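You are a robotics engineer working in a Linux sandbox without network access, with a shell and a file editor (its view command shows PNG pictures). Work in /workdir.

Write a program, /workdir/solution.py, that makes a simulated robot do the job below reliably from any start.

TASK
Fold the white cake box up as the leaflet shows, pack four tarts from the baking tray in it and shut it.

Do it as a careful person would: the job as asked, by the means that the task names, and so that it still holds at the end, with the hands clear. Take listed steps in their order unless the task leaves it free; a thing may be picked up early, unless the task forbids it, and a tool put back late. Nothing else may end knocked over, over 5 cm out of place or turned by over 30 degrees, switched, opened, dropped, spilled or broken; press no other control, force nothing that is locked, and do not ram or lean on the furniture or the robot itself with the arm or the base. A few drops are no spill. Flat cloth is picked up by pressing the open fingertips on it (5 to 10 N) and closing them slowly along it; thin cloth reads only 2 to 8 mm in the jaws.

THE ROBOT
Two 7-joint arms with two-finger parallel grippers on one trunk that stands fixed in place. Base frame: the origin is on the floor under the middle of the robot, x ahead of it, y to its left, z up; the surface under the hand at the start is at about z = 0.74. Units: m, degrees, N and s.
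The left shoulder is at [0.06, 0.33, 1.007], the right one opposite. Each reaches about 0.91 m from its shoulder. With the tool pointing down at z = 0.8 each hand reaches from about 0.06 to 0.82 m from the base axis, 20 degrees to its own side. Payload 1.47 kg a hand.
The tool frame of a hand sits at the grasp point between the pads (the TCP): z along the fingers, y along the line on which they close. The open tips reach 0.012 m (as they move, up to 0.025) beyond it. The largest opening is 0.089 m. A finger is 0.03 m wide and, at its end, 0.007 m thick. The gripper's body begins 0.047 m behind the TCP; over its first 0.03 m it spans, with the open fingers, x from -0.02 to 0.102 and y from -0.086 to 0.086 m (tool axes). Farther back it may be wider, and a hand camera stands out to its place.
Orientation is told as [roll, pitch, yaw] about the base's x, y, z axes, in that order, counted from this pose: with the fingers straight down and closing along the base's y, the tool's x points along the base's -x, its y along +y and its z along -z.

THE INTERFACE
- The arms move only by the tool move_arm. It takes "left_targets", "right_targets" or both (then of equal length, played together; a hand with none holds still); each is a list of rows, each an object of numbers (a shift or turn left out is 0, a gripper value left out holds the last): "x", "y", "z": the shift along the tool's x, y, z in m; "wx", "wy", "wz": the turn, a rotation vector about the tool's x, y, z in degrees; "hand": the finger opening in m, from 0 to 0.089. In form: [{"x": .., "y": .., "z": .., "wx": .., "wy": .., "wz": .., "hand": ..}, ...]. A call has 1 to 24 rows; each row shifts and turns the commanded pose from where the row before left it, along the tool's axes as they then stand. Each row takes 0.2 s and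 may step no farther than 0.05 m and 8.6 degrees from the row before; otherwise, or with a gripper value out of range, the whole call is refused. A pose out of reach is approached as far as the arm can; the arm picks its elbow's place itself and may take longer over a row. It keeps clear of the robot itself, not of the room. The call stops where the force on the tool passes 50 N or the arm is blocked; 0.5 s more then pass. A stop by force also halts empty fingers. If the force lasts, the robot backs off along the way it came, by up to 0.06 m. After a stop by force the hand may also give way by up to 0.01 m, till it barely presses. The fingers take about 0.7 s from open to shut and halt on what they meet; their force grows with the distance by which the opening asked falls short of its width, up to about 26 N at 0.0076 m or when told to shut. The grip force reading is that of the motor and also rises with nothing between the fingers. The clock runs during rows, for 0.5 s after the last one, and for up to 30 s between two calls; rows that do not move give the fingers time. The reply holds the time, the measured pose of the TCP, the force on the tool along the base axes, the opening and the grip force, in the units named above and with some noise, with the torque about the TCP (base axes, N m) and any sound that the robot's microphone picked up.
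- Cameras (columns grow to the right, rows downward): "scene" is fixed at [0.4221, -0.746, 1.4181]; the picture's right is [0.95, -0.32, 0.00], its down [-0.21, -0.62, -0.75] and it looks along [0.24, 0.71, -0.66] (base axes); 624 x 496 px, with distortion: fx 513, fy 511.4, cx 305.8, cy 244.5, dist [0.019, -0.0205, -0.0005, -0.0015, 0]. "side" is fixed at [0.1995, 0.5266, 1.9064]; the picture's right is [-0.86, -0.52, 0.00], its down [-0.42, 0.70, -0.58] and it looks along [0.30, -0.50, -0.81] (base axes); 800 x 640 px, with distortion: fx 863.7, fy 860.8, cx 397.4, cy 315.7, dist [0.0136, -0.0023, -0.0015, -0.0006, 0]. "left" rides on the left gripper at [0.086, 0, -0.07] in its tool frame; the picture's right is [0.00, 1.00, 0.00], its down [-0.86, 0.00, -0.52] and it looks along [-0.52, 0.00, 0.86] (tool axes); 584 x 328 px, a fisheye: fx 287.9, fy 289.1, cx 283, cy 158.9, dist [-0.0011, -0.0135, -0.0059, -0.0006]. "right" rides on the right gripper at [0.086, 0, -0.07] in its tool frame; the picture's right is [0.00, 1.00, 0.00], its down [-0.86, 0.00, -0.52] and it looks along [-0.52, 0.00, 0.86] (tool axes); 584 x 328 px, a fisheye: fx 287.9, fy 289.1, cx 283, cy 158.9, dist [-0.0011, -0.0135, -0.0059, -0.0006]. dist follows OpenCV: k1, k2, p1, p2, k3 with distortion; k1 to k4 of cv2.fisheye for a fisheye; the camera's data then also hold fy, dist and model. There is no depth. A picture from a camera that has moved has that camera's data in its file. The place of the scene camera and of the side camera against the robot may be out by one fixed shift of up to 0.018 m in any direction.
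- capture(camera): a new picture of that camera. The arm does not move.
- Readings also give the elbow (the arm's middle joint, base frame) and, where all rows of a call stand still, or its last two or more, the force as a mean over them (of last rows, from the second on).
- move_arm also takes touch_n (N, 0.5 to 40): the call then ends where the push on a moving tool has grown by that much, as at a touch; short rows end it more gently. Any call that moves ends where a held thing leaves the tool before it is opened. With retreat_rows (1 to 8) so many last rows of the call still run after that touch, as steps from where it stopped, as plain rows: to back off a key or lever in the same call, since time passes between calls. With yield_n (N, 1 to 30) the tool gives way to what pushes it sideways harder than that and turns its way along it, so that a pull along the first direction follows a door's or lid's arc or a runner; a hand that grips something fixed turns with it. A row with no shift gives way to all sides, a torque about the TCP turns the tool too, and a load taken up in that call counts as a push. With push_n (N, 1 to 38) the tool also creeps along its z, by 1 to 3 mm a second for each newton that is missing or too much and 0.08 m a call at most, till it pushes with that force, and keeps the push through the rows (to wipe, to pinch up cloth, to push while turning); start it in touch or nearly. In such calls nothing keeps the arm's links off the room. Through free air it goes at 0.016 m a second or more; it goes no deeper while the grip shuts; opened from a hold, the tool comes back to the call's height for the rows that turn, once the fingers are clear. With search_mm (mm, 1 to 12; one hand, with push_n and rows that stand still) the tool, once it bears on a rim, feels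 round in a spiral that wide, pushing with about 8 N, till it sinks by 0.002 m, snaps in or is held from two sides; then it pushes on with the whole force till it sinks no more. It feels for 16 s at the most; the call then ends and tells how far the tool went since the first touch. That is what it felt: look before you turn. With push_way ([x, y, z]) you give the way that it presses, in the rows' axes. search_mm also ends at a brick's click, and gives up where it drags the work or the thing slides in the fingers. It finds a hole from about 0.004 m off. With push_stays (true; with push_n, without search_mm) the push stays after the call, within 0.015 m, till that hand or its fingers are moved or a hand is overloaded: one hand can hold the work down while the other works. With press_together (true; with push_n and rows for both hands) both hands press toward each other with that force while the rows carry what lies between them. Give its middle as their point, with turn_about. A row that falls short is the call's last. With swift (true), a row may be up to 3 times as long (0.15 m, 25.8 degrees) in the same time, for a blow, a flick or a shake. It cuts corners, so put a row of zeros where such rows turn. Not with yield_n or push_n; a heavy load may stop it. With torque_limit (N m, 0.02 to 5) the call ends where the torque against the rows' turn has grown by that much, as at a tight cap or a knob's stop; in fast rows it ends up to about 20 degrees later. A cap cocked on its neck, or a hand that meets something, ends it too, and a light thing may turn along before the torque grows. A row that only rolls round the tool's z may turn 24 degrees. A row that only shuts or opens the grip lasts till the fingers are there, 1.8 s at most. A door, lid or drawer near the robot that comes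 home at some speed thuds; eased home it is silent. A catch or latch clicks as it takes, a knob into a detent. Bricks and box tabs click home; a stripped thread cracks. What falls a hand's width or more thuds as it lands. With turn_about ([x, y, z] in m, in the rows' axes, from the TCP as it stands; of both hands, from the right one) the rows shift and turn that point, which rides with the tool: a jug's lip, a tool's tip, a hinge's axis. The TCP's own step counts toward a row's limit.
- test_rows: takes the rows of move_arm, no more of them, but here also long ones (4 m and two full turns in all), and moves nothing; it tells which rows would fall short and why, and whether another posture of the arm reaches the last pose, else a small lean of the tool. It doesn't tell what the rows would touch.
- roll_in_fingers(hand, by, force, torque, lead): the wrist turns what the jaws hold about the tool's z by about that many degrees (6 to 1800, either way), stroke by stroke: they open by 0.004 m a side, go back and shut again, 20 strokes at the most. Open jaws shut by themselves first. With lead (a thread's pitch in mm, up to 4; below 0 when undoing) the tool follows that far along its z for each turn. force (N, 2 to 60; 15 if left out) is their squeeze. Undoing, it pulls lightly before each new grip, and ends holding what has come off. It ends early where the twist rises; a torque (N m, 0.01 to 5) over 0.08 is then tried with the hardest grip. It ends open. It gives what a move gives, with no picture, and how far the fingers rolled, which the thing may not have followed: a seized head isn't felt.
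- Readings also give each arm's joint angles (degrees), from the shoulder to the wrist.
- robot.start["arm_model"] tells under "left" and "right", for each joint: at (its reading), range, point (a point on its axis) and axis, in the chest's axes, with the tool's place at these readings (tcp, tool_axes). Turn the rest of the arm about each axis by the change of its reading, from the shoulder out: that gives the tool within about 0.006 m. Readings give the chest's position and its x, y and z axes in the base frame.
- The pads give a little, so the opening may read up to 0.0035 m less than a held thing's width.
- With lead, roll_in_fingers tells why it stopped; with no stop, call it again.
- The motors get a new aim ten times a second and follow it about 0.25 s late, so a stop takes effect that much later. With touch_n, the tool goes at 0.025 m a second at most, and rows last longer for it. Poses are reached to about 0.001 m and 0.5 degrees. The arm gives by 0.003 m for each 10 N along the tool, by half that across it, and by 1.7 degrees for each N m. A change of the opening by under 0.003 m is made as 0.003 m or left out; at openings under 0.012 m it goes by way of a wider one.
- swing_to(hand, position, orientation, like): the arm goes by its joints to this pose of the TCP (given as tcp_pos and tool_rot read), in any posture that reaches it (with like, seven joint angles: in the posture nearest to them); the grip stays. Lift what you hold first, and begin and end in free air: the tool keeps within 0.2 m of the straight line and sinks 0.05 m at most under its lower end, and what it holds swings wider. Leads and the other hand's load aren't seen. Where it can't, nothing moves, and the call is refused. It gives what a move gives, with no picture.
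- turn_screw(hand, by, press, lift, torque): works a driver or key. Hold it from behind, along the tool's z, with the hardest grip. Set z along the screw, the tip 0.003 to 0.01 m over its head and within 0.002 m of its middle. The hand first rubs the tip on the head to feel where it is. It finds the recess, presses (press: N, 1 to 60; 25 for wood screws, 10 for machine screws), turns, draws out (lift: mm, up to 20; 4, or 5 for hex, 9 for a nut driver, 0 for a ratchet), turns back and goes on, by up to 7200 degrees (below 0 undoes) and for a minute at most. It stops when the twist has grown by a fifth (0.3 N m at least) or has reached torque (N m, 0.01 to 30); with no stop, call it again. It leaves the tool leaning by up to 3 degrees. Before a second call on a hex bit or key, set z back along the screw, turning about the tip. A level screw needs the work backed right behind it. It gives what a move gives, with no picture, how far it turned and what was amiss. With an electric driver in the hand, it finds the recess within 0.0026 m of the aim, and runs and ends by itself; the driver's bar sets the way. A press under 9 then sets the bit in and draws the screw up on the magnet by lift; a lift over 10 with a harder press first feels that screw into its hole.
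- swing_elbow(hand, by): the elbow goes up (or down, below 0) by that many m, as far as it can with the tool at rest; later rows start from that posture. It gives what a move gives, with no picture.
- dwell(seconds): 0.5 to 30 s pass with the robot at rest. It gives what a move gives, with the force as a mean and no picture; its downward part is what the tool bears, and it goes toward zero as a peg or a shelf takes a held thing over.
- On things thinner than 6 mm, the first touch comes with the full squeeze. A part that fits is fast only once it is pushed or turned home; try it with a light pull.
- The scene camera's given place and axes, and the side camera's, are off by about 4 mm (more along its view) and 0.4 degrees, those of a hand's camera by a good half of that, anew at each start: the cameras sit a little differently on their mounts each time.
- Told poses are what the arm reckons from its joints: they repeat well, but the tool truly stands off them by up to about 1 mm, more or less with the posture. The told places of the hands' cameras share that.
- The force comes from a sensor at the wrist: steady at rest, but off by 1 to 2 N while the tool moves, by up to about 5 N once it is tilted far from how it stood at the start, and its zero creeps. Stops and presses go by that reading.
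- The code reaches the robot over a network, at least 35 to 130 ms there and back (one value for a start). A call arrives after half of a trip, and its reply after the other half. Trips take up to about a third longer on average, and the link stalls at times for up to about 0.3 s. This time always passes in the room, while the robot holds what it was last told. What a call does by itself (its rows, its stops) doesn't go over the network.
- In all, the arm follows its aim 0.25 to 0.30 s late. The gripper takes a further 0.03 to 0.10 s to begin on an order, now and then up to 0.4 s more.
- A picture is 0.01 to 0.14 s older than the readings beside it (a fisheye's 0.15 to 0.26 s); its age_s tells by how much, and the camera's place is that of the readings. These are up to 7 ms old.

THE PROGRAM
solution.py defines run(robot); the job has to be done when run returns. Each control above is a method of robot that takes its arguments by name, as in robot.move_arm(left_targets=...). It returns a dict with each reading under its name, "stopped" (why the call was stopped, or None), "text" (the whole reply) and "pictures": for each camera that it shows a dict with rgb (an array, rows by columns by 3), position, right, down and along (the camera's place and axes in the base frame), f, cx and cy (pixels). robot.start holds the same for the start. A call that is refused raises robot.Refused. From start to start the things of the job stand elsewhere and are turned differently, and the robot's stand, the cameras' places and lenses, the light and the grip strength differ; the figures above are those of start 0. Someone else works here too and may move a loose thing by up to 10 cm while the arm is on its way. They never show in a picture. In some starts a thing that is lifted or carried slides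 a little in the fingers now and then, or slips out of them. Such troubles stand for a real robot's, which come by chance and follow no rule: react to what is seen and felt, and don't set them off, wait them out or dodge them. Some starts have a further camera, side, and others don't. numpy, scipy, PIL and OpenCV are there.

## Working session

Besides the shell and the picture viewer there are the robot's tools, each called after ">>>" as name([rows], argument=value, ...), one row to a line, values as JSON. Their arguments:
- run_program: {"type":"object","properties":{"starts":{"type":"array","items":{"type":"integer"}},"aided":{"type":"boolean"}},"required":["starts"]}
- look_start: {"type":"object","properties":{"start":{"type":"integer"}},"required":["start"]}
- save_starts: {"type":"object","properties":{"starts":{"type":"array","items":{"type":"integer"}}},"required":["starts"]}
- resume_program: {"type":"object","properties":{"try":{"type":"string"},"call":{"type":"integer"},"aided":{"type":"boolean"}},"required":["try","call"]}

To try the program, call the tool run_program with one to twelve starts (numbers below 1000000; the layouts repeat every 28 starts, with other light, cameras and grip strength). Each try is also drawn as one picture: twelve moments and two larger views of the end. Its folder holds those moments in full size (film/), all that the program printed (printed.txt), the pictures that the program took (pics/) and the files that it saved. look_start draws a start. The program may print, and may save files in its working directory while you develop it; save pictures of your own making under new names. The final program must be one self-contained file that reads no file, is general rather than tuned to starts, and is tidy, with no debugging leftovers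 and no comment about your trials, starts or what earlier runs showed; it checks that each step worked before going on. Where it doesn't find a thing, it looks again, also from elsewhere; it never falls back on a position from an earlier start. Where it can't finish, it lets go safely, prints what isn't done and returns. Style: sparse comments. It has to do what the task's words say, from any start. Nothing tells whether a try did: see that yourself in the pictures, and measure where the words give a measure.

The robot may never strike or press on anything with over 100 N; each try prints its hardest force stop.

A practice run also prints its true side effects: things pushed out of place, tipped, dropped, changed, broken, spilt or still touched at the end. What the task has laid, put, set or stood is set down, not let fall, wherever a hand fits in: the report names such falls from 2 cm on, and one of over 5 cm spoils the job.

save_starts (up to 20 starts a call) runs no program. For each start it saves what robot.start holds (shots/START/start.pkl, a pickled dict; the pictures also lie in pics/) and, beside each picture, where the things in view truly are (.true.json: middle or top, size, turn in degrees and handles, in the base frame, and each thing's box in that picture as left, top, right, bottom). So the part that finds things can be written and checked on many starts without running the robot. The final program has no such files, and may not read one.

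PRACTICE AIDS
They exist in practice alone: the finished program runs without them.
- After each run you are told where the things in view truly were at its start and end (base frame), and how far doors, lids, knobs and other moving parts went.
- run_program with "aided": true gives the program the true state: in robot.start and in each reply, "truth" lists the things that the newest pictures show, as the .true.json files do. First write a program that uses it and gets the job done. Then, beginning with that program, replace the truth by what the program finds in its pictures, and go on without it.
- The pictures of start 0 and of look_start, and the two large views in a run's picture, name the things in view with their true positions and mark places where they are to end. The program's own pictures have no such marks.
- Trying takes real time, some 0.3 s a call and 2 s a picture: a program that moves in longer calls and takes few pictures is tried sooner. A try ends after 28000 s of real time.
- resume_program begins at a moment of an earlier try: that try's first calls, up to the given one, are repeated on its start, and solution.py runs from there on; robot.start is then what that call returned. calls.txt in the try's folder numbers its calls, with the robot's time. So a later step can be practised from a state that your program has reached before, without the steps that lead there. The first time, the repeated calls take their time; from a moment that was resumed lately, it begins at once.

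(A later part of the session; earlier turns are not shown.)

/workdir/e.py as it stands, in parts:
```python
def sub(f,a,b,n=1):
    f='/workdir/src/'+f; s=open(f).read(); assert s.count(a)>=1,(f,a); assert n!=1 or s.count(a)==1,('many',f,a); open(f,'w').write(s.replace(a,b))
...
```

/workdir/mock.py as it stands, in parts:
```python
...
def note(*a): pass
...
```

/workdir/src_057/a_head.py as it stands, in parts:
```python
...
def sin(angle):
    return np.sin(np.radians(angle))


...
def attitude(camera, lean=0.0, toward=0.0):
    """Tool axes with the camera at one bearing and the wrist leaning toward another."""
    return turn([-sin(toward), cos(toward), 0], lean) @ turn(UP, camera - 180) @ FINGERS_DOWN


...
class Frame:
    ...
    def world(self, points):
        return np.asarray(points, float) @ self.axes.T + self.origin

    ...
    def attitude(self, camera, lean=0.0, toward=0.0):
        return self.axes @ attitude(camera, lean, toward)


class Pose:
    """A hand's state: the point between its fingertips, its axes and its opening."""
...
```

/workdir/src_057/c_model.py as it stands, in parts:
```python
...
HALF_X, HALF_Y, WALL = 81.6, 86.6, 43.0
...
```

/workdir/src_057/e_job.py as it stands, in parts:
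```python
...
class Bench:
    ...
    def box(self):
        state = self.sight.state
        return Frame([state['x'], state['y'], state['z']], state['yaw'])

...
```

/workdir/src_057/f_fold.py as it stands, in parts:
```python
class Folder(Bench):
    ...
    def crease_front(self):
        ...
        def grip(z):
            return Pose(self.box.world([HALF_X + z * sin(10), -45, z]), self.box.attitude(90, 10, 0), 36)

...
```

```bash
cd /workdir && cat src/g_pack.py src/h_run.py
```

```text
class Packer(Folder):
    """Packing the tarts and shutting the lid."""

    def __init__(self, robot):
        super().__init__(robot)
        self.blocked_bearings = []
        self.filled = set()
        self.lid_moved = False

    def tart_grip(self, tart):
        """The most room that the open fingers can have beside this tart, the camera's bearing and the axes."""

        def room(camera):
            corners = Frame(tart, camera).world([(x, y, 0) for x in (-15, 0, 15) for y in (-38, 38)])
            gaps = [distance(c, other) - TART / 2 for c in corners for other in self.tarts
                    if distance(other, tart) > 20]
            gaps += [abs(max(abs(self.box.local(c)[:2])) - HALF_X) - 4
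                     if self.in_box(c) == self.in_box(tart) else -9 for c in corners]
            blocked = sum(cos(camera - other) ** 4 for other in self.blocked_bearings)
            return min(8, *gaps) - abs(camera - 225) / 100 - lean * abs(sin(camera - toward)) / 2 - 6 * blocked

        lean = np.clip((distance(tart, SHOULDER[LEFT]) - 690) / 4, 0, 28)
        toward = bearing(SHOULDER[LEFT] - tart)
        camera = max(range(150, 316, 15), key=room)
        return room(camera), camera, attitude(camera, lean, toward)

    def holds_tart(self):
        view, pose = self.sight.views([LEFT])[0], self.arms.measured(LEFT)
        spots = table_grid(pose.tip + 8 * UP, 6, 2.5)
        red, _, blue = np.median(lookup(view.rgb, view.project(self.sight.state, spots)), axis=(0, 1)) + 20
        note('holds', self, round(red / blue, 2), self.arms.reading['left_grip_force'])
        return red > 1.4 * blue

    def take_tart(self, surveyed):
        """Grips a tart gently and gives the grip, or None if the tart has moved or can't be got at."""
        arms = self.arms
        _, camera, axes = self.tart_grip(surveyed)
        self.stand(left=Pose(surveyed + CLEAR * UP, axes, 66))
        arms.fly({LEFT: [Pose(surveyed + 50 * UP, axes, 66)]}, 15)
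        seen = self.see_tarts()
        note('close', self, [(t - surveyed).round(1) for t in seen if distance(t, surveyed) < 60])
        if not near(surveyed, seen, 40):
            self.empty_places.append(surveyed)
        if not near(surveyed, seen, 9):
            return None
        tart = min(seen, key=lambda t: distance(t, surveyed))
        grip = Pose(tart + 13 * UP, axes, 66)
        arms.fly({LEFT: [grip.shifted(22 * UP)]}, 15)
        arms.move({LEFT: [grip]}, 3, touch_n=3.5)
        note('down', self, self.box.local(tart).round())
        if arms.aim[LEFT].tip[2] > grip.tip[2] + 3:
            self.blocked_bearings.append(camera)
            return None
        self.blocked_bearings.clear()
        arms.move({LEFT: [grip.opened(width) for width in (58, 52, TART_GRIP)]}, still=2)
        grip = grip.opened(TART_GRIP)
        for _ in range(3):
            if arms.opening(LEFT) > TART_GRIP + 2.5:
                arms.move({LEFT: [grip]}, still=2)
        arms.aim[LEFT] = arms.aim[LEFT].opened(TART_GRIP)
        note('took', self, round(arms.opening(LEFT), 1), arms.reading['left_grip_force'])
        return grip

    def lower_tart(self, seat):
        """Tells whether the tart came down to its seat."""
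        arms = self.arms
        above = seat.shifted(54 * UP)
        path = [arms.aim[LEFT].shifted(UP * (above.tip[2] - arms.aim[LEFT].tip[2])), above, seat.shifted(30 * UP)]
        arms.move({LEFT: path}, 14)
        arms.move({LEFT: [seat]}, 4, touch_n=3)
        note('set', self)
        return arms.aim[LEFT].tip[2] < seat.tip[2] + 10

    def move_tart(self, tart, slot):
        arms = self.arms
        _, camera, axes = self.tart_grip(tart)

        def held(point):
            return Pose(self.box.world(point), self.box.attitude(45) @ attitude(camera).T @ axes, TART_GRIP)

        grip = self.take_tart(tart)
        if grip is None:
            return
        if self.box.local(tart)[1] < GATE + 10:
            path = [grip.shifted(19 * UP), held([slot[0], GATE, 32]), held([slot[0], GATE, 66])]
        else:
            path = [grip.shifted(53 * UP)]
        arms.move({LEFT: path}, 14)
        if self.holds_tart():
            if self.sight.track(span=130) and self.lower_tart(held(slot + 12.3 * UP)):
                self.filled.add(slot)
            else:
                self.lower_tart(grip)
        arms.move({LEFT: [arms.aim[LEFT].opened(60)]}, still=1)
        self.rise(LEFT, height=90)

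    def packed_tarts(self):
        """The tarts in the box, seen from further sides while some are missing."""
        packed = []
        for camera in (45, 0, -45):
            spot = [25 * cos(camera), 25 * sin(camera) - 12, 135]
            self.approach(lambda: {LEFT: Pose(self.box.world(spot), self.box.attitude(camera), 66)})
            packed += [tart for tart in self.see_tarts() if self.in_box(tart) and not near(tart, packed, 35)]
            note('packed', self, [self.box.local(t)[:2].round().tolist() for t in packed])
            if len(packed) >= len(self.filled):
                break
        return packed

    def pack(self):
        self.empty_places.clear()
        self.stand(150, right=Pose(self.box.world([-60, 215, 230]), self.box.attitude(180)))
        for _ in range(10):
            packed = self.packed_tarts()
            free = [slot for slot in SLOTS if not near(self.box.world(slot), packed, 11)]
            astray = [tart for tart in packed if not near(tart, self.box.world(SLOTS), 11)]
            if not free:
                return
            if astray:
                self.tarts = packed
                self.move_tart(astray[0], min(free, key=lambda s: distance(self.box.world(s), astray[0])))
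                continue
            self.survey_tarts(len(free))
            if not self.tarts:
                raise Failure('no further tart is to be seen')
            gate = self.box.world([free[0][0], GATE, 0])
            self.move_tart(min(self.tarts, key=lambda t: (self.tart_grip(t)[0] < 2, distance(t, gate))), free[0])
        raise Failure('the tarts do not come to stand in their places')

    def lid_pusher(self, back, lid, along=138.0):
        """The right hand behind the lid; a low lid rests with its end on the fingers' side."""
        axes = self.box.attitude(90, 30, 90)
        gap = (LID_LENGTH - along) * np.tan(np.radians(max(0, 60 - back - lid)))
        corner = self.lid_point(0, along, -CARD / 2 - gap, back, lid)
        corner -= axes[:, 2] * max(0, self.table + 24 - corner[2]) / cos(30)
        return Pose(corner + 15 * axes[:, 0], axes)

    def flap_guide(self, lid, flap, depth=20.0, above=0.0, push=0.0):
        """The left hand astride the flap's crease, one finger on the lid and one on the flap."""
        on_lid = self.lid_point(0, LID_LENGTH - 30, -CARD / 2, 90, lid)
        on_flap = self.lid_point(0, LID_LENGTH + depth * cos(flap) + CARD / 2 * sin(flap),
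                                 depth * sin(flap) - CARD / 2 * cos(flap), 90, lid)
        span = (on_lid - on_flap) @ self.box.axes
        axes = self.box.attitude(180, bearing(span[1:]), -90)
        middle = (on_lid + on_flap) / 2 - above * axes[:, 2] + push * self.box.axes[:, 1]
        return Pose(middle, axes, np.linalg.norm(span))

    def back_stop(self, y, z=28.0, lean=0.0):
        axes = self.box.attitude(90, lean, 90)
        return Pose(self.box.world([0, y, z]) + 15 * axes[:, 0], axes)

    def swing_lid(self):
        """Pushes the lid over till its wings have entered the box."""
        arms, pusher = self.arms, self.lid_pusher

        def holder(ahead, z):
            return Pose(self.box.world([0, -EAR_Y - ahead, z]), self.box.attitude(180, 30, -90))

        def behind(y, z):
            return pusher(self.sight.state['back'], self.sight.state['lid']).shifted(self.box.axes @ [0, y, z])

        self.approach(lambda: {LEFT: holder(0, 110), RIGHT: behind(60, 130)}, 135)
        arms.fly({LEFT: [holder(0, 56)], RIGHT: [behind(45, 0)]}, 25)
        arms.touch(LEFT, -15 * UP)
        arms.push(LEFT, 10, -UP, still=3, push_stays=True)
        note('hold', self)
        path = ((15, 0), (30, 0), (45, 1), (60, 3), (72, 8), (82, 12), (89, 18, 130), (90, 28, 115), (90, 40, 95))
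        arms.move({RIGHT: [behind(0, 0), *(pusher(*p) for p in path if p[0] + p[1] > self.lid_slope)]}, 10)
        note('lid', self)
        arms.fly({LEFT: [holder(10, 66), holder(70, 86), holder(70, 175)]}, 25)
        arms.move({RIGHT: [pusher(90, 50, 80), pusher(90, 60, 70)]}, 6)
        note('lid', self)
        self.sight.expect({'back': 90.5}, 1)
        self.sight.expect({'lid': 58})
        self.sight.track({'lid': (45, 70)})

    def tuck_flap(self):
        """Bends the flap in and leads it down behind the front wall while the other hand backs the box."""
        arms, guide, stop = self.arms, self.flap_guide, self.back_stop
        arms.fly({LEFT: [guide(60, 46, above=55), guide(60, 46, above=25)]}, 25)
        arms.move({LEFT: [guide(66, 46)]}, 5)
        note('take', self)
        arms.fly({RIGHT: [arms.aim[RIGHT].shifted(self.box.axes @ [0, 20, 20]), stop(110, 70, 10), stop(100)]}, 25)
        arms.move({RIGHT: [stop(88)]}, 4)
        for lid, flap, push in ((68, 65, 1), (69, 80, 2), (70, 92, 3), (72, 102, 4), (77, 102, 4), (83, 102, 4)):
            arms.move({LEFT: [guide(lid, flap, push=push)], RIGHT: [stop(88 - push)]}, 4)
            note('flap', self)
        for lid, flap, depth, push in ((84, 90, 17, 3), (85, 60, 15, 1), (87, 20, 15, 0)):
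            arms.move({LEFT: [guide(lid, flap, depth, push=push)], RIGHT: [stop(86)]}, 4)
        arms.fly({RIGHT: [stop(120, 60)]}, 15)

    def check_lid(self):
        """Tells whether the lid lies shut; if not, finds how far it has sprung open."""
        sight, loose = self.sight, {'lid': (0, 93), 'back': (0, 90)}
        shut = {'back': 87, 'lid': 93}
        self.stand(260, left=self.over_box(-90, 260, 0), right=self.over_box(100, 260, 180))
        if not sight.track(loose, guesses=[shut, {'back': 43, 'lid': 40}, {'back': 40, 'lid': 10}]):
            self.locate(loose)
        if self.lid_slope < 150:
            return False
        self.stand(left=self.over_box(-110, 130, 0), right=self.over_box(80, 130, 180))
        sight.expect({**shut, 'flap': 87}, 0.5)
        as_shut = sight.track()
        sight.expect(shut)
        at_best = sight.track(loose)
        self.rise(*HANDS, height=240)
        note('checked', self)
        return as_shut > max(0, at_best - 0.05) or (at_best > 0 and self.lid_slope > 177)

    def shut_lid(self):
        arms = self.arms
        if self.lid_moved and self.check_lid():
            return
        self.lid_moved = True
        if self.lid_slope < 150:
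            self.swing_lid()
            self.tuck_flap()
        else:
            self.stand(130, right=self.over_box(200, 200, 90), left=self.flap_guide(90.5, 0, 12, above=85))
        arms.move({LEFT: [self.flap_guide(90.5, 0, 12)]}, 4, touch_n=10)
        arms.push(LEFT, 10, -UP, still=6)
        note('press', self)
        arms.fly({LEFT: [arms.aim[LEFT].shifted(self.box.axes @ [0, -10, 40]),
                         arms.aim[LEFT].shifted(self.box.axes @ [0, -70, 70])]}, 10)
        arms.rest(3)
        if not self.check_lid():
            raise Failure('the lid does not lie shut')
def steps_of(job):
    return [
        ('find the blank', job.look_around),
        ('lay the blank ready', job.calibrate),
        ('fold up the first side', lambda: job.fold_side(1)),
        ('fold up the second side', lambda: job.fold_side(-1)),
        ('fold in the front ears', lambda: job.fold_ears(-1)),
        ('fold in the back ears', lambda: job.fold_ears(1)),
        ('fold up the front wall', job.raise_front),
        ('roll the front wall over and lock it', job.lock_front),
        ('fold up the back wall', job.fold_back),
        ('fold the wings and the flap', job.fold_lid_edges),
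        ('crease the wings', job.crease_wings),
        ('pack four tarts', job.pack),
        ('shut the lid', job.shut_lid),
    ]


def attempt(job, name, step, troubles):
    for _ in range(4):
        try:
            note_step(job, name)
            step()
            return True
        except troubles as trouble:
            print(f'Trouble with "{name}": {trouble}.')
            note_trouble(job)
        try:
            job.let_go()
        except troubles as trouble:
            print(f'Trouble with letting go: {trouble}.')
    return False


def run(robot):
    job = Packer(robot)
    steps = steps_of(job)
    for index, (name, step) in enumerate(steps):
        if not attempt(job, name, step, (Failure, robot.Refused)):
            print('Not done: ' + '; '.join(name for name, _ in steps[index:]) + '.')
            return
    print('The box is folded, holds four tarts and is shut.')
```

```bash
cd /workdir && cat src/c_model.py src/d_sight.py; cat src/dev.py
```

```text
CARD = 2.8
HALF_X, HALF_Y, WALL = 81.6, 86.6, 43.0
EAR_Y, WING_X = 83.2, 77.2
LID_LENGTH = 163.0
SIDES = (1, -1)
WINGS = [('wing', side) for side in SIDES]
TART, TART_RIM, TART_GRIP = 53.0, 23.0, 46.5


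def blank_panels():
    """The panels of the flat blank: parent, way from the crease outward, and outline."""

    def mirrored(*half):
        return [*half, *((-x, y) for x, y in reversed(half))]

    panels = {
        'floor': (None, (0, 1), mirrored((81.6, -86.6), (81.6, 86.6))),
        'front': ('floor', (0, -1), mirrored((83, -86.6), (83, -129.6))),
        'top': ('front', (0, -1), mirrored((80, -129.6), (80, -136.5))),
        'inner': ('top', (0, -1), mirrored((79.5, -136.5), (76, -178), (63, -178), (61, -181),
                                           (30, -181), (28, -178))),
        'back': ('floor', (0, 1), mirrored((82.5, 86.6), (82.5, 129.6))),
        'lid': ('back', (0, 1), mirrored((78, 129.6), (78, 292.6))),
        'flap': ('lid', (0, 1), mirrored((73, 292.6), (62, 327.5))),
    }
    for s in SIDES:
        for name, parent, way, outline in (
                ('side', 'floor', (s, 0), [(81.6, -83.2), (124.6, -83.2), (124.6, 83.2), (81.6, 83.2)]),
                ('front ear', ('side', s), (0, -1),
                 [(84.6, -83.2), (122.8, -83.2), (122.8, -119), (113, -139.5), (84.6, -139.5)]),
                ('back ear', ('side', s), (0, 1),
                 [(84.6, 83.2), (122.8, 83.2), (122.8, 113), (113, 133), (84.6, 133)]),
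                ('wing', 'lid', (s, 0),
                 [(77.2, 134), (91, 141), (99, 150), (111.8, 175), (111.8, 272), (77.2, 286)])):
            panels[name, s] = (parent, way, [(s * x, y) for x, y in outline])
    return panels


def outline_samples(outline, spacing=7.0):
    """Points along an outline with their tangents; corners come with no tangent."""
    corners = np.array([(x, y, CARD / 2) for x, y in outline])
    points, tangents = [], []
    for a, b in zip(corners, np.roll(corners, -1, axis=0)):
        length = np.linalg.norm(b - a)
        count = max(1, round(length / spacing))
        points += [a + (b - a) * i / count for i in range(count)]
        tangents += [(b - a) / length * (i > 0) for i in range(count)]
    return np.array(points), np.array(tangents)


PANELS = blank_panels()
SAMPLES = {name: outline_samples(panel[2]) for name, panel in PANELS.items()}
PANEL_ENDS = np.cumsum([len(points) for points, _ in SAMPLES.values()])


def on_blank(point):
    return any(cv2.pointPolygonTest(np.float32(outline), tuple(point[:2]), True) > -4
               for _, _, outline in PANELS.values())


def card_shape(state):
    """Outline points, tangents and face normals of the card, placed and folded as in state."""
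    placed = {None: (turn(UP, state['yaw']), np.array([state['x'], state['y'], state['z']]))}
    parts = []
    for name, (parent, way, _) in PANELS.items():
        points, tangents = SAMPLES[name]
        axes, origin = placed[parent]
        folded = axes @ turn([way[1], -way[0], 0], state[name])
        origin = origin + (axes - folded) @ points[0]
        placed[name] = folded, origin
        parts.append([points @ folded.T + origin, tangents @ folded.T,
                      np.broadcast_to(folded[:, 2], points.shape)])
    return np.concatenate(parts, axis=1)


def card_mask(state, project, size):
    points, _, normals = card_shape(state)
    mask = np.zeros(size, np.uint8)
    for layer in (-0.5, -0.17, 0.17, 0.5):
        pixels = np.round(project(points + layer * CARD * normals) * 16).astype(np.int32)
        for outline in np.split(pixels, PANEL_ENDS[:-1]):
            cv2.fillPoly(mask, [outline], 1, shift=4)
    return mask
def lookup(image, pixels, outside=np.nan):
    pixels = np.asarray(pixels, np.float32)
    flat = pixels.reshape(len(pixels), -1, 2)
    values = cv2.remap(image.astype(np.float32, copy=False), flat, None, cv2.INTER_LINEAR,
                       borderValue=(outside,) * 3)
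    return values.reshape(pixels.shape[:-1] + image.shape[2:])


def disc(radius):
    return cv2.getStructuringElement(cv2.MORPH_ELLIPSE, (2 * radius + 1,) * 2)


def slopes(image, blur):
    smooth = cv2.GaussianBlur(image.astype(np.float32), (0, 0), blur)
    return np.nan_to_num(np.dstack(np.gradient(smooth)))


def warmth_of(rgb):
    """Low on the mat, which is blue in light and shade; higher on card, and highest on pastry."""
    return np.log((rgb[..., 0] + 20) / (rgb[..., 2] + 20))


class View:
    """A picture of a hand's camera."""

    def __init__(self, hand, picture):
        self.hand = hand
        self.lens = picture
        self.rgb = cv2.GaussianBlur(np.asarray(picture['rgb'], np.float32), (0, 0), 0.7)
        self.size = self.rgb.shape[:2]
        brightness = self.rgb.max(axis=2)
        dark = (brightness < 0.36 * np.percentile(brightness, 75)).astype(np.uint8)
        self.hidden = cv2.dilate(cv2.erode(dark, disc(4)), disc(7))
        self.warmth = warmth_of(self.rgb)
        self.warmth[self.hidden > 0] = np.nan

    def camera(self, state):
        axes = np.array([self.lens[key] for key in ('right', 'down', 'along')]).T
        mount = np.array([state[self.hand, i] for i in range(6)])
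        return 1000 * np.array(self.lens['position']) + axes @ mount[:3], axes @ turn(mount[3:], 1)

    def project(self, state, points):
        place, axes = self.camera(state)
        seen = (points - place) @ axes
        aside = np.hypot(seen[..., 0], seen[..., 1]) + 1e-9
        angle = np.arctan2(aside, seen[..., 2])
        bent = angle * np.polyval([*self.lens['dist'][3::-1], 1], np.minimum(angle, 1.2) ** 2)
        scale, middle = [self.lens['f'], self.lens['fy']], [self.lens['cx'], self.lens['cy']]
        return seen[..., :2] * (bent / aside)[..., None] * scale + middle

    def hide(self, state, balls):
        place, _ = self.camera(state)
        ways = Rotation.create_group('I').apply([0.3, 0.1, 0.95])
        for middle, radius in balls:
            pixels = self.project(state, middle + radius * ways)
            if np.linalg.norm(middle - place) > radius and np.ptp(pixels, axis=0).max() < 900:
                cv2.fillConvexPoly(self.hidden, cv2.convexHull(pixels.astype(np.int32)), 1)
        self.warmth[self.hidden > 0] = np.nan

    def edges(self, state, reach):
        """Looks across the card's expected silhouette for the step from card to mat."""
        points, tangents, normals = card_shape(state)
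        pixels = self.project(state, points)
        along = self.project(state, points + tangents) - pixels
        scale = np.linalg.norm(along, axis=1)
        index = np.tile(np.flatnonzero(scale > 0.25), 2)
        along = along[index] / scale[index, None]
        along[len(index) // 2:] *= -1
        out = along[:, ::-1] * [1, -1]
        face = np.sum((self.project(state, points + CARD / 2 * normals) - pixels)[index] * out, axis=1)
        pixels = pixels[index] + abs(face)[:, None] * out
        mask = card_mask(state, lambda p: self.project(state, p), self.size)
        beyond = pixels[:, None] + np.array([2, 4, 6])[:, None] * out[:, None]
        free = lookup(mask | self.hidden, beyond, 1).max(axis=1) < 0.5
        if not free.any():
            return None
        index, face, pixels, along, out = (a[free] for a in (index, face, pixels, along, out))
        steps = np.arange(-reach - 2, reach + 2.1, 0.25)
        lines = pixels[:, None] + steps[:, None] * out[:, None]
        warmth = np.mean([lookup(self.warmth, lines + a * along[:, None]) for a in (-2, 0, 2)], axis=0)
        drop = np.nan_to_num(warmth[:, :-16] + warmth[:, 4:-12] - warmth[:, 12:-4] - warmth[:, 16:]) / 2
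        steps = steps[8:-8]
        best = np.argmax(drop * (1 - 0.3 * (steps / reach) ** 2), axis=1)
        found = (drop[np.arange(len(best)), best] > 0.06) & (abs(steps[best]) < reach)
        return Edges(index, np.sign(face)[:, None], out, pixels + steps[best, None] * out, found)


Edges = namedtuple('Edges', 'index face out pixels found')


def fit_card(views, state, doubts, reaches=(12, 8, 5, 3)):
    """Fits the entries of state that are in doubt; also gives the share of edges that agree."""
    keys = list(doubts)
    spread = np.array([doubts[key] for key in keys], float)
    prior = np.array([state[key] for key in keys], float)
    change = np.zeros(len(keys) + len(views))

    def changed(change):
        return {**state, **dict(zip(keys, prior + spread * change[:len(keys)]))}

    def misses(change):
        guess = changed(change)
        points, _, normals = card_shape(guess)
        parts = []
        for view, edges, bloom in zip(views, seen, change[len(keys):]):
            if edges:
                pixels = view.project(guess, points[edges.index] + CARD / 2 * edges.face * normals[edges.index])
                parts.append(np.sum((pixels - edges.pixels) * edges.out, axis=1)[edges.found] + 0.3 * (1 + bloom))
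        return np.concatenate(parts)

    for reach in reaches:
        seen = [view.edges(changed(change), reach) for view in views]
        if sum(edges.found.sum() for edges in seen if edges) < 15:
            return state, 0.0
        for _ in range(3):
            miss = misses(change)
            rates = np.array([misses(change + d) - miss for d in 0.01 * np.eye(len(change))]) / 0.01
            weights = 0.5 / (1 + (miss / (0.4 * reach)) ** 2) ** 2
            normal = rates * weights @ rates.T + np.eye(len(change))
            change -= np.linalg.solve(normal, rates * weights @ miss + change)
    expected = sum(len(edges.found) for edges in seen if edges)
    return changed(change), np.sum(abs(misses(change)) < 1.5) / max(expected, 60)


def table_grid(middle, half, cell):
    steps = np.arange(-half, half + 1) * cell
    return np.asarray(middle) + np.dstack([*np.meshgrid(steps, steps), np.zeros((len(steps),) * 2)])


def search_card(views, state, span, turns):
    """Slides and turns the card's silhouette over the table to where it matches best."""
    cell, half = 4.0, 90
    middle = np.array([state['x'], state['y'], state['z']])
    grid = table_grid(middle, half + int(span / cell), cell)
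    fields = []
    for view in views:
        field = slopes(lookup(view.warmth, view.project(state, grid)), 0.8)
        fields.append(field / (np.linalg.norm(field, axis=2, keepdims=True) + np.float32(0.04)))
    best = (-np.inf, state)
    for angle in turns:
        guess = {**state, 'yaw': state['yaw'] + angle}
        score = 0
        for view, field in zip(views, fields):
            eye = view.camera(state)[0] - middle

            def shadow(points):
                rays = points - middle - eye
                return (eye + rays * eye[2] / np.maximum(-rays[:, 2:], 20))[:, :2] / cell + half

            outline = slopes(card_mask(guess, shadow, (2 * half + 1,) * 2), 1.2)
            score = score + cv2.matchTemplate(field, outline, cv2.TM_CCORR)
        _, peak, _, (column, row) = cv2.minMaxLoc(score)
        if peak > best[0]:
            x, y, _ = grid[row + half, column + half]
            best = (peak, {**guess, 'x': x, 'y': y})
    return best[1]


def find_tarts(view, state, height):
    """Round orange rims at this height over the table, with a pale topping inside."""
    place, axes = view.camera(state)
    level = state['z'] + height
    grid = table_grid(place + axes[:, 2] * (level - place[2]) / axes[2, 2], 330, 1.0)
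    pixels = view.project(state, grid)
    field = slopes(lookup(warmth_of(view.rgb), pixels), 1.2)
    field /= np.linalg.norm(field, axis=2, keepdims=True) + np.float32(0.03)
    radius = np.hypot(*np.mgrid[-32:33, -32:33])
    rim = slopes(radius < TART / 2, 1.0)
    score = cv2.matchTemplate(field, rim, cv2.TM_CCORR) / np.linalg.norm(rim, axis=2).sum()
    tarts = []
    while score.max() > 0.52:
        column, row = cv2.minMaxLoc(score)[3]
        cv2.circle(score, (column, row), 30, 0, -1)
        colours = lookup(view.rgb, pixels[row:row + 65, column:column + 65]) + 20
        red, green, blue = np.nanmedian(colours[radius < TART / 2], axis=0)
        pale = (colours[radius < 19] > [0.95 * red, 0, 1.4 * blue]).all(axis=1).mean()
        if red > 1.45 * blue and red > 1.12 * green and pale > 0.09:
            tarts.append(grid[row + 32, column + 32] - height * UP)
    return tarts


class Sight:
    """Keeps track of the card's place and folds with the two hand cameras."""

    MOUNTS = {(hand, i): 2.0 if i < 3 else 0.25 for hand in HANDS for i in range(6)}
    AGREEMENT = 0.62

    def __init__(self, arms):
        self.arms = arms
        self.state = dict.fromkeys([*PANELS, *self.MOUNTS, 'yaw'], 0.0)
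        self.state.update(x=550.0, y=-100.0, z=740.0)
        self.expected = {}
        self.slack = {}

    def views(self, hands=HANDS):
        views = []
        for hand in hands:
            view = View(hand, self.arms.robot.capture(camera=hand)['pictures'][hand])
            other = self.arms.measured(LEFT if hand == RIGHT else RIGHT)
            view.hide(self.state, [(other.tip + other.axes @ [x, 0, -z], radius) for x, z, radius in (
                (0, 95, 56), (0, 140, 56), (0, 190, 56), (0, 240, 60), (0, 290, 70))])
            views.append(view)
        return views

    def expect(self, angles, slack=3.0):
        self.state.update(angles)
        self.expected.update(angles)
        self.slack.update(dict.fromkeys(angles, slack))

    def track(self, loose=None, span=0, turns=range(-48, 49, 4), guesses=()):
        """Updates the state and gives the share of edges that agree, or 0 if the card isn't found.

        loose gives ranges for folds, span how far to search if need be, guesses other folds to try.
        """
        views, loose, start = self.views(), loose or {}, {**self.state, **self.expected}
        fits = [self._refine(views, {**start, **guess}, loose) for guess in ({}, *guesses)]
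        if span and max(agreement for _, agreement in fits) < 0.8:
            fits.append(self._refine(views, search_card(views, start, span, turns), loose))
        state, agreement = max(fits, key=lambda fit: fit[1])
        note_fit(self, views, state, agreement)
        if agreement < self.AGREEMENT:
            return 0.0
        self.state = state
        self.expected.update({name: state[name] for name in loose})
        return agreement

    def calibrate(self, views):
        """Finds how the cameras sit on the hands from several views of the resting card."""
        doubts = {'x': 10, 'y': 10, 'z': 0.3, 'yaw': 3, **self.MOUNTS}
        state, agreement = fit_card(views, self.state, doubts, (12, 8, 5, 3, 3))
        if agreement > 0.85:
            self.state = state
        note_fit(self, views, state, agreement)
        return agreement > 0.85

    def _refine(self, views, start, loose):
        def support(guess):
            seen = [view.edges(guess, 3) for view in views]
            return sum(2 * edges.found.sum() - len(edges.found) for edges in seen if edges)

        state, doubts = start, {'x': 10, 'y': 10, 'yaw': 3, **self.slack}
        for _ in range(2 if loose else 0):
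            for name, (least, most) in loose.items():
                angles = sorted(range(least, most + 1, 3), key=lambda a: abs(a - start[name]))
                state = max(({**state, name: angle} for angle in angles), key=support)
            state, _ = fit_card(views, state, doubts, (12, 6))
        return fit_card(views, state, doubts)
import builtins, pickle, traceback
_LOG = open('log.txt', 'w')
def log(*a):
    builtins.print(*a, file=_LOG, flush=True)
print = log
class Spy:
    def __init__(s, robot):
        s._r = robot; s.T = {}; s.fresh = []; s.n = 0; s.start = robot.start; s.Refused = robot.Refused; s.tarts = []; s.t = 0
        s.eat(robot.start)
    def eat(s, r):
        T = r.get('truth') or []
        s.t = r.get('time', s.t)
        s.tarts = [t for t in T if t['name'] == 'tart'] or s.tarts
        for t in T:
            n = t['name'].replace('white cake box', '').strip() or 'box'
            s.T[n] = t; s.fresh.append(n)
    def __getattr__(s, name):
        f = getattr(s._r, name)
        def call(**kw):
            r = f(**kw); s.n += 1
            if name != 'capture': s.fresh = []
            s.eat(r)
            if name != 'capture':
                for l in r['text'].split('\n'):
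                    if not l.startswith(('left_', 'right_', 'chest', 'time')) and 'joints allow' not in l and 'changed by as much' not in l and 'stops so far' not in l and 'touch' not in l:
                        log('   !', s.n, l[:150].replace('; the commanded pose is now the measured one', ''))
            return r
        return call
SPY = None
_f = lambda v, k='%.1f': '(' + ','.join(k % x for x in v) + ')'
def note(tag, job, *more):
    a = job.arms; B = job.box; s = SPY
    st = ''
    if 'box' in s.fresh:
        b = s.T['box']; d = B.local(1000 * np.array(b['centre']))
        st = 'box' + _f([*d[:2], wrap(b['yaw'] - B.yaw)] + ([b['tilt']] if b['tilt'] > 1 else []), '%.0f') + ' '
    for n in sorted(set(s.fresh)):
        if 'now' in s.T[n] and abs(s.T[n]['now'] - note.last.get(n, 0)) > 1.5:
            note.last[n] = s.T[n]['now']; st += f"{''.join(w[0] for w in n.split())}={s.T[n]['now']:.0f} "
    hs = []
    for h in HANDS:
        p = a.measured(h).tip; F = a.force(h)
        q = note.hand.get(h)
        if q is None or np.linalg.norm(p - q[0]) > 2.5 or np.linalg.norm(F - q[1]) > 4:
            hs.append(f"{h[0].upper()}{_f(B.local(p), '%.0f')}F{_f(B.axes.T @ F, '%.0f')}" + ('w%.1f' % a.opening(h) if a.opening(h) > 0.5 else ''))
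            note.hand[h] = (p, F)
    log(s.n, tag, *hs, st, *more)
note.last = {}; note.hand = {}
_NAMES = {'front': 'front wall', 'top': 'wall top', 'inner': 'inner wall', 'back': 'back wall', 'lid': 'lid', 'flap': 'lid flap'}
for _s, _w in ((1, 'right '), (-1, 'left ')):
    _NAMES.update({('side', _s): _w + 'side', ('front ear', _s): _w + 'front ear', ('back ear', _s): _w + 'back ear', ('wing', _s): _w + 'lid wing'})
FITS = []
def note_fit(sight, views, state, q):
    s = SPY; t = ''
    if 'box' in s.fresh:
        b = s.T['box']; d = Frame([state['x'], state['y'], state['z'] + 1.4], state['yaw']).local(1000 * np.array(b['centre']))
        t = 'err' + _f([*d, wrap(b['yaw'] - state['yaw'])])
    for k, n in _NAMES.items():
        bad = n in s.fresh and abs(state[k] - s.T[n]['now']) > 5
        if bad or abs(state[k] - note_fit.last.get(k, 0)) > 3:
            note_fit.last[k] = state[k]
            t += f" {''.join(w[0] for w in n.split())}~{state[k]:.0f}" + (f"/{s.T[n]['now']:.0f}" if n in s.fresh else '')
    log(s.n, '  fit q%.2f' % q, _f([state['x'], state['y'], state['yaw']], '%.0f'), t)
    FITS.append((s.n, dict(state), [(v.hand, np.array(v.lens['position']), np.packbits(v.hidden)) for v in views], dict(sight.slack)))
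    pickle.dump(FITS, open('fits.pkl', 'wb'))
note_fit.last = {}
STEPS = []
def note_step(job, name):
    log('==', SPY.n, '%.0fs' % SPY.t, name)
    STEPS.append((SPY.n, name, {k: float(v) for k, v in job.sight.state.items()}, dict(job.sight.slack), [t.tolist() for t in job.tarts], job.arms.clicks, {k: float(v) for k, v in job.sight.expected.items()}))
    pickle.dump(STEPS, open('steps.pkl', 'wb'))
class Stop(Exception): pass
def note_trouble(job):
    note('trouble', job); SPY.capture(camera='scene')
    note_trouble.n += 1
    if note_trouble.n >= MAX_TROUBLE: raise Stop
note_trouble.n = 0
def run(robot):
    global SPY
    SPY = Spy(robot)
    if RESUME: SPY.n = RESUME[0]
    job = Packer(SPY)
    steps = steps_of(job)
    if RESUME:
        job.sight.state, job.sight.slack = RESUME[2], RESUME[3]; job.tarts = [np.array(t) for t in RESUME[4]]; job.arms.clicks = RESUME[5]; job.sight.expected = RESUME[6] if RESUME[6:] else {}
        steps = steps[[n for n, _ in steps].index(RESUME[1]):]
    try:
        for name, step in steps:
            if UNTIL and UNTIL in name: note_step(job, name); break
            if not attempt(job, name, step, (Failure, robot.Refused)):
                log('NOT DONE', name); return
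        else: log('DONE', '%.0fs' % SPY.t)
    except Stop: pass
    except Exception: log(traceback.format_exc())
```

```bash
cd /workdir && ls runs | tail -14; cat L; d=runs/057_start2018; ls $d; grep -n "" $d/log.txt | sed -n 1,200p | grep -n -A14 "fold up the front" | cut -c1-200; sed -n 132,143p $d/calls.txt | cut -c1-400
```

```text
055_start8
056_start40
057_start2014
057_start2015
057_start2016
057_start2017
057_start2018
057_start2019
057_start2020
057_start2021
057_start2022
057_start2023
057_start2024
057_start33
#!/bin/bash
# L [run-prefix] [grep -E pattern]
p=${1:-$(ls /workdir/runs | tail -1 | cut -c1-3)}
if [ -d /workdir/runs/$p ]; then ds=/workdir/runs/$p; else ds=$(ls -d /workdir/runs/$p*); fi
for d in $ds; do echo "#### $(basename $d) $(date +%T) calls $(wc -l < $d/calls.txt)"; grep -E "${2:-.}" $d/log.txt; done
calls.txt
film
film.png
fits.pkl
log.txt
pics
printed.txt
solution.py
steps.pkl
45:45:== 133 202s fold up the front wall
46-46:137   fit q0.99 (484,-174,181) err(-0.1,-1.2,-0.8,0.5)
47-47:   ! 139 stopped in row 4 (right hand): the force on the tool passed its limit at 50 N (the readings are from after the stop); the commanded pose is now the me
48:48:Trouble with "fold up the front wall": a hand met something in its way.
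49-49:139 trouble L(74,-405,261)F(-0,1,0) R(84,-45,18)F(0,-0,0)w5.3 box(-1,-0,-0) lbe=87 rs=78 
50:50:== 147 228s fold up the front wall
51-51:153   fit q0.97 (487,-174,181) err(0.5,-0.5,-0.8,0.2) rs~74/74
52-52:155 grip L(82,-405,259)F(-0,0,0) R(84,-45,16)F(-0,-0,0)w2.8 box(-0,-0,0) rs=80 
53-53:156 tipped R(84,-67,42)F(0,0,4)w3.1 box(-1,-22,-1,42) bw=-2 fw=40 wt=2 
54-54:162   fit q0.97 (487,-174,181) err(0.4,-0.1,-0.8,0.4) fw~17/17
55-55:165   fit q0.96 (487,-174,181) err(0.4,-0.4,-0.8,0.4)
56-56:168 hold L(1,-157,78)F(-0,1,0)w79.5 R(-0,35,7)F(2,-1,19) box(0,-0,0) bw=0 fw=17 rs=74 
57-57:169 rest L(1,-152,24)F(-0,1,-0)w79.5 box(0,-0,0) 
58-58:171 up L(-0,-52,78)F(-0,-2,1)w80.4 box(0,-0,0) fw=90 iw=3 lfe=91 rfe=90 rs=70 wt=4 
59-59:176   fit q0.95 (488,-175,181) err(1.1,-0.8,-0.8,0.3) fw~44/42 rs~71/70 rfe~72/74
60-60:== 176 280s roll the front wall over and lock it
61-61:179   fit q0.99 (488,-174,181) err(0.7,-0.4,-0.8,0.4) rfe~75
62-62:182 pin L(-0,-186,105)F(-0,0,-0) R(-1,88,38)F(-0,-1,5)w89.9 box(1,-0,0) fw=37 lfe=74 ls=81 rs=85 wt=1 
63-63:184   fit q0.93 (487,-175,181) err(0.4,-0.7,-0.8,0.4) fw~38/37 rs~87/85 ls~82/81
64-64:187 roll L(-1,-52,23)F(-1,3,5) R(-1,87,29)F(1,-0,8)w91.3 box(-1,-1,0) fw=90 iw=35 lfe=90 ls=90 rs=92 wt=98 
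132 201.8 s capture
133 201.9 s capture
134 205.8 s move_arm
135 208.0 s move_arm
136 208.1 s capture
137 208.1 s capture
138 210.0 s move_arm
139 211.2 s move_arm
140 211.2 s capture
141 212.0 s move_arm
142 213.4 s move_arm
143 215.2 s move_arm
```

```bash
cd /workdir && for d in runs/055* runs/057*; do echo -n "$d "; grep -A8 "fold up the front" $d/log.txt | grep -m1 " grip"; done
```

```text
runs/055_start1073 139 grip L(98,-398,260)F(-0,0,1) R(84,-45,17)F(-1,-0,2)w2.8 box(0,-0,-0) lbe=87 rs=80 
runs/055_start12 138 grip L(92,-400,259)F(0,-0,-0) R(84,-45,17)F(-1,-1,3)w2.8 box(-0,-0,1) lbe=87 rs=80 
runs/055_start13 140 grip L(68,-404,262)F(0,-0,0) R(83,-46,18)F(0,1,4)w2.6 box(-1,-2,-1) lbe=88 rs=80 
runs/055_start28 163 grip L(92,-400,259)F(-0,-0,-0) R(84,-45,18)F(1,-0,4)w2.7 box(0,-1,0) lbe=86 rs=80 
runs/055_start33 138 grip L(74,-436,261)F(0,0,-0) R(83,-46,18)F(-0,0,3)w2.7 box(-1,-1,-0) lbe=88 rs=80 
runs/055_start40 139 grip L(89,-402,260)F(-1,0,-0) R(83,-45,18)F(0,1,3)w2.8 box(-1,-3,0) lbe=88 rs=80 
runs/055_start49 176 grip L(94,-398,259)F(-0,-0,0) R(84,-45,17)F(-0,0,2)w2.7 box(-1,-2,-0) lbe=87 rs=80 
runs/055_start50 138 grip L(72,-428,260)F(-1,0,0) R(84,-45,17)F(-0,0,3)w2.9 box(-1,-2,-0) lbe=88 rs=80 
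runs/055_start55 150 grip L(83,-403,259)F(-0,-0,0) R(83,-46,18)F(0,-0,4)w2.9 box(-1,-3,0) lbe=88 rs=80 
runs/055_start6 150 grip L(84,-406,260)F(-0,0,-0) R(84,-45,17)F(-0,0,3)w2.9 box(0,-0,-0) lbe=87 rs=80 
runs/055_start7 139 grip L(79,-400,260)F(-0,-0,-0) R(84,-45,18)F(-1,-1,3)w2.9 box(-2,-2,1) lbe=86 rs=80 
runs/055_start8 139 grip L(85,-402,259)F(0,0,0) R(84,-45,17)F(0,-0,4)w2.9 box(-0,0,-0) lbe=87 rs=80 
runs/057_start2014 138 grip L(76,-407,259)F(-1,0,-0) R(84,-45,18)F(0,1,4)w2.7 box(-1,-2,-0) lbe=90 rs=80 
runs/057_start2015 151 grip L(82,-404,260)F(-0,0,0) R(84,-45,17)F(1,0,4)w2.7 box(0,-2,-0) lbe=88 rs=80 
runs/057_start2016 163 grip L(98,-399,261)F(0,0,0) R(83,-46,18)F(-0,0,3)w2.7 box(-1,-1,-0) lbe=88 rs=80 
runs/057_start2017 139 grip L(74,-408,261)F(-0,1,0) R(84,-45,17)F(2,0,6)w2.8 box(-1,1,-1) lbe=87 rs=80 
runs/057_start2018 155 grip L(82,-405,259)F(-0,0,0) R(84,-45,16)F(-0,-0,0)w2.8 box(-0,-0,0) rs=80 
runs/057_start2019 128 grip L(86,-404,259)F(0,0,0) R(84,-45,17)F(1,2,7)w2.8 box(1,-2,0) lbe=88 rs=80 
runs/057_start2020 139 grip L(72,-407,261)F(0,0,0) R(85,-45,17)F(-1,-0,2)w2.9 box(0,-1,-0) lbe=87 rs=80 
runs/057_start2021 142 grip L(69,-431,261)F(-0,0,0) R(84,-45,18)F(-1,0,3)w2.8 box(-1,1,-1) lbe=87 rs=80 
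runs/057_start2022 151 grip L(81,-406,260)F(0,-0,0) R(83,-45,18)F(1,2,5)w2.7 box(-0,-1,-0) lbe=88 rs=80 
runs/057_start2023 138 grip L(87,-401,260)F(1,-0,-0) R(84,-46,17)F(0,1,3)w2.8 box(0,-1,-0) lbe=87 rs=80 
runs/057_start2024 140 grip L(90,-400,261)F(0,-0,-0) R(84,-45,17)F(-1,1,3)w2.8 box(-0,2,-0) lbe=88 rs=80 
runs/057_start33 141 grip L(71,-431,261)F(0,-0,0) R(83,-46,17)F(-0,-0,5)w3.2 box(-1,-0,0) lbe=88 rs=80 
```

```bash
cd /workdir && for d in runs/057*; do echo -n "$d "; grep -m1 " bear" $d/log.txt | cut -c1-200; done; grep -h "   !" runs/057*/log.txt | cut -c1-150 | sed 's/[0-9]\+/N/g' | sort | uniq -c | sort -rn | head -20; cat runs/057_start2018/printed.txt | head; cat e.py
```

```text
runs/057_start2014 193 bear R(65,-84,49)F(-0,-0,12) box(-0,-0,0)  [-67.5, -10.7, 101.8, 161.2, -13.9, -12.6, 139.7]
runs/057_start2015 206 bear R(66,-83,48)F(1,-0,14) box(-1,0,0) wt=73  [-76.2, -14.8, 105.1, 157.0, -40.7, -13.5, 163.8]
runs/057_start2016 217 bear R(66,-84,49)F(1,-1,14) box(-2,1,1)  [-74.7, -14.0, 112.2, 160.1, -8.7, -13.7, 141.8]
runs/057_start2017 195 bear R(66,-84,48)F(1,-1,16) box(1,-1,0) wt=73  [-74.1, -12.1, 108.0, 162.1, -15.2, -15.4, 141.4]
runs/057_start2018 210 bear R(65,-83,48)F(1,1,20) box(1,0,0)  [-69.3, -15.2, 95.9, 156.8, -50.1, -12.9, 172.4]
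runs/057_start2019 183 bear R(65,-83,49)F(0,1,16) box(0,-0,-0) wt=72  [-79.7, -12.3, 114.3, 159.7, -13.2, -14.2, 140.8]
runs/057_start2020 194 bear R(65,-84,48)F(-0,1,15) box(-0,0,0)  [-74.6, -12.0, 109.1, 161.8, -14.5, -14.9, 141.2]
runs/057_start2021 197 bear R(66,-84,49)F(-1,-1,16) box(0,0,0)  [-71.2, -16.3, 96.0, 162.7, -40.3, -19.4, 160.0]
runs/057_start2022 205 bear R(66,-84,49)F(-1,-1,16) box(-0,1,0)  [-71.7, -15.9, 101.2, 159.6, -36.5, -15.7, 160.9]
runs/057_start2023 193 bear L(-35,-83,12)F(-1,-0,-2)w9.2 R(65,-84,48)F(1,2,18) box(-2,1,-0)  [-63.3, -11.9, 99.1, 160.6, -12.4, -11.6, 141.8]
runs/057_start2024 195 bear R(66,-84,49)F(0,-1,14) box(1,1,1) wt=72  [-71.1, -13.2, 106.9, 160.4, -13.9, -13.1, 144.4]
runs/057_start33 196 bear R(67,-83,47)F(8,4,22) box(-0,1,-0) iw=99 wt=82  [-59.6, -7.9, 92.6, 165.5, -6.7, -14.7, 129.8]
     32    ! N stopped in row N (left hand): the held thing left the tool
     12    ! N heard: click, click
      1    ! N stopped in row N (right hand): the force on the tool passed its limit at N N (the readings are from after the stop); the commanded pose is n
def sub(f,a,b,n=1):
    f='/workdir/src/'+f; s=open(f).read(); assert s.count(a)>=1,(f,a); assert n!=1 or s.count(a)==1,('many',f,a); open(f,'w').write(s.replace(a,b))
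def between(f,a,b,new):
    f='/workdir/src/'+f; s=open(f).read(); i=s.index(a); j=s.index(b,i); open(f,'w').write(s[:i]+new+s[j:])
```

```bash
cd /workdir && python3 - <<'E'
from e import *
sub('f_fold.py',"return Pose(self.box.world([HALF_X + z * sin(10), -45, z]), self.box.attitude(90, 10, 0), 36)","return Pose(self.box.world([HALF_X + z * sin(17), -45, z]), self.box.attitude(90, 17, 0), 36)")
E
./mk from=057_start2018:"fold up the front" until="roll the front"
```

```text
057_start2018 133
```

>>> resume_program(try="057_start2018", call=133, aided=true)

```text
start 2018: the program ran to its end; ended at 245 s after 28 calls; force stops 0; side effects: none; picture: runs/058_start2018/film.png
truly, at the start (base frame, m): white cake box middle [0.663, -0.231, 0.743], turned -172.0 degrees; tart middle [0.633, 0.087, 0.759], turned 152.0 degrees; white cake box inside top [0.663, -0.233, 0.745], turned -172.0 degrees; tart middle [0.684, 0.204, 0.759], turned -168.0 degrees; tart middle [0.717, 0.12, 0.759], turned 112.0 degrees; tart middle [0.6, 0.171, 0.759], turned -128.0 degrees; white cake box right front ear middle [0.545, -0.137, 0.743], turned to -0.0 degrees (shut 90.0, open 0.0); white cake box right side middle [0.561, -0.246, 0.743], turned to 0.0 degrees (shut 90.0, open 0.0); white cake box front wall middle [0.647, -0.124, 0.743], turned to -0.0 degrees (shut 90.0, open 0.0); white cake box wall top middle [0.643, -0.099, 0.743], turned to -0.0 degrees (shut 90.0, open 0.0); white cake box inner wall middle [0.64, -0.075, 0.743], turned to 0.0 degrees (shut 90.0, open 0.0); white cake box right back ear middle [0.577, -0.352, 0.743], turned to 0.0 degrees (shut 90.0, open 0.0); baking tray middle [0.658, 0.146, 0.746], turned 112.0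 degrees; white cake box back wall middle [0.679, -0.338, 0.743], turned to -0.0 degrees (shut 90.0, open 0.0); white cake box left front ear middle [0.749, -0.107, 0.743], turned to -0.0 degrees (shut 90.0, open 0.0); white cake box left side middle [0.765, -0.216, 0.743], turned to 0.0 degrees (shut 90.0, open 0.0)
truly, at the end (base frame, m): white cake box middle [0.485, -0.174, 0.743], turned -178.0 degrees; tart middle [0.633, 0.087, 0.759], turned 152.0 degrees; white cake box inside top [0.485, -0.176, 0.745], turned -178.0 degrees; tart middle [0.684, 0.204, 0.759], turned -168.0 degrees; tart middle [0.717, 0.12, 0.759], turned 112.0 degrees; tart middle [0.6, 0.171, 0.759], turned -128.0 degrees; white cake box inner wall middle [0.481, -0.036, 0.792], turned to 1.4 degrees (shut 90.0, open 0.0); white cake box wall top middle [0.481, -0.053, 0.775], turned to 1.4 degrees (shut 90.0, open 0.0); white cake box right back ear middle [0.422, -0.26, 0.772], turned to 87.8 degrees (shut 90.0, open 0.0); white cake box left back ear middle [0.556, -0.256, 0.773], turned to 87.3 degrees (shut 90.0, open 0.0); white cake box front wall middle [0.482, -0.071, 0.758], turned to 42.7 degrees (shut 90.0, open 0.0); white cake box back wall middle [0.488, -0.282, 0.743], turned to -0.0 degrees (shut 90.0, open 0.0); white cake box right front ear middle [0.418, -0.085, 0.772], turned to 74.5 degrees (shut 90.0, open 0.0); white cake box left front ear middle [0.549, -0.081, 0.774], turned to 73.6 degrees (shut 90.0, open 0.0); white cake box right side middle [0.396, -0.177, 0.764], turned to 69.9 degrees (shut 90.0, open 0.0); white cake box left side middle [0.575, -0.171, 0.763], turned to 65.6 degrees (shut 90.0, open 0.0)
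truly, parts that move: white cake box right front ear turns from 90 (shut) to 0 (open) degrees: -0 at the start, -6.4 to 145.9 on the way, 74.5 at the end; white cake box right side turns from 90 (shut) to 0 (open) degrees: 0 at the start, 0 to 137.7 on the way, 69.9 at the end; white cake box front wall turns from 90 (shut) to 0 (open) degrees: -0 at the start, -0 to 90.2 on the way, 42.7 at the end; white cake box wall top turns from 90 (shut) to 0 (open) degrees: -0 at the start, -0 to 6.8 on the way, 1.4 at the end; white cake box inner wall turns from 90 (shut) to 0 (open) degrees: 0 at the start, 0 to 5.7 on the way, 1.4 at the end; white cake box right back ear turns from 90 (shut) to 0 (open) degrees: 0 at the start, -6.4 to 169.8 on the way, 87.8 at the end; white cake box back wall turns from 90 (shut) to 0 (open) degrees: -0 at the start, -2.1 to -0 on the way, -0 at the end; white cake box left front ear turns from 90 (shut) to 0 (open) degrees: -0 at the start, -0.5 to 144.3 on the way, 73.6 at the end
```

```bash
cd /workdir && ./L 058; python3 mock.py 2>&1 | tail -20
```

```text
#### 058_start2018 06:02:15 calls 161
== 134 203s fold up the front wall
138   fit q1.00 (484,-174,181) err(0.2,-1.1,-0.8,0.5) rs~69/68 rfe~75/74 rbe~89/88 ls~68/66 lfe~74/74 lbe~89/87
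140 grip L(75,-405,262)F(-0,1,0) R(86,-45,17)F(1,0,3)w2.8 box(0,-1,-0) lbe=87 lfe=74 ls=66 rbe=88 rfe=74 rs=73 
141 tipped R(86,-66,41)F(1,-0,4)w3.1 box(-0,-22,-0,42) bw=-2 fw=42 
147   fit q0.96 (485,-174,182) err(0.1,-1.0,-0.8,0.3) fw~17/17 rs~76/73
150   fit q0.96 (485,-174,182) err(0.4,-1.0,-0.8,0.2)
153 hold L(0,-157,78)F(-0,0,-0)w80.1 R(-0,34,7)F(0,-1,19) box(0,-1,0) bw=0 fw=17 
154 rest L(1,-153,23)F(-0,0,0)w80.1 box(0,-1,0) 
156 up L(-0,-51,77)F(-1,-2,2)w80.9 box(0,-0,0) fw=90 iw=3 lfe=91 rfe=90 rs=70 wt=4 
161   fit q0.95 (486,-174,182) err(0.8,-0.4,-0.8,0.3) fw~44/43 rs~71/70 rfe~71/74
== 161 245s roll the front wall over and lock it
fold in the front ears  gap (67, 'fold_ears') wrist [679, 623] near [501, 428] low 2 t 188 91
fold in the back ears  gap (49, 'fold_ears') wrist [624, 554] near [567, 318] low 2 t 216 102
fold up the front wall  gap (37, 'raise_front') wrist [570, 485] near [442, 319] low 2 t 255 120
roll the front wall over and lock itTraceback (most recent call last):
  File "/workdir/mock.py", line 56, in <module>
    robot=R(); run(robot); note_step(None,'\n')
               ~~~^^^^^^^
  File "/workdir/src/h_run.py", line 39, in run
    if not attempt(job, name, step, (Failure, robot.Refused)):
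           ~~~~~~~^^^^^^^^^^^^^^^^^^^^^^^^^^^^^^^^^^^^^^^^^^^
  File "/workdir/src/h_run.py", line 23, in attempt
    step()
    ~~~~^^
  File "/workdir/src/f_fold.py", line 219, in lock_front
    self.sink_tabs()
    ~~~~~~~~~~~~~~^^
  File "/workdir/src/f_fold.py", line 200, in sink_tabs
    note('bear', self, arms.reading['right_joint angles'])
                       ~~~~~~~~~~~~^^^^^^^^^^^^^^^^^^^^^^
KeyError: 'right_joint angles'
```

```bash
cd /workdir && python3 - <<'E'
from e import *
sub('f_fold.py',"note('bear', self, arms.reading['right_joint angles'])","note('bear', self)")
E
python3 mock.py 2>&1 | tail -14; ./mk final; grep -n "note\|truth\|SPY" solution.py; wc solution.py; python3 -m pyflakes solution.py 2>&1 | head; awk 'length>120' solution.py; cp solution.py final_059.py
```

```text
lay the blank ready  gap (87, 'slide_blank') wrist [639, 629] near [442, 396] low 2 t 103 48
fold up the first side  gap (2, 'push') wrist [640, 447] near [598, 274] low 1 t 132 64
fold up the second side  gap (8, 'lift_edge') wrist [631, 635] near [565, 297] low 1 t 163 80
fold in the front ears  gap (67, 'fold_ears') wrist [679, 623] near [501, 428] low 2 t 188 91
fold in the back ears  gap (49, 'fold_ears') wrist [624, 554] near [567, 318] low 2 t 216 102
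fold up the front wall  gap (37, 'raise_front') wrist [570, 485] near [442, 319] low 2 t 255 120
roll the front wall over and lock it  gap (16, 'roll_front') wrist [657, 448] near [494, 299] low 6 t 320 155
fold up the back wall  gap (113, 'fold_back') wrist [614, 522] near [442, 399] low 14 t 346 165
fold the wings and the flap  gap (75, 'bend') wrist [511, 605] near [442, 394] low 2 t 403 191
crease the wings  gap (26, 'crease_wings') wrist [670, 618] near [506, 251] low 3 t 447 210
pack four tarts  gap (66, 'lower_tart') wrist [692, 618] near [455, 514] low 9 t 560 262
shut the lidThe box is folded, holds four tarts and is shut.
  gap (17, 'tuck_flap') wrist [629, 539] near [430, 402] low 28 t 624 293

 1384  7242 64076 solution.py
python3.13: No module named pyflakes
```

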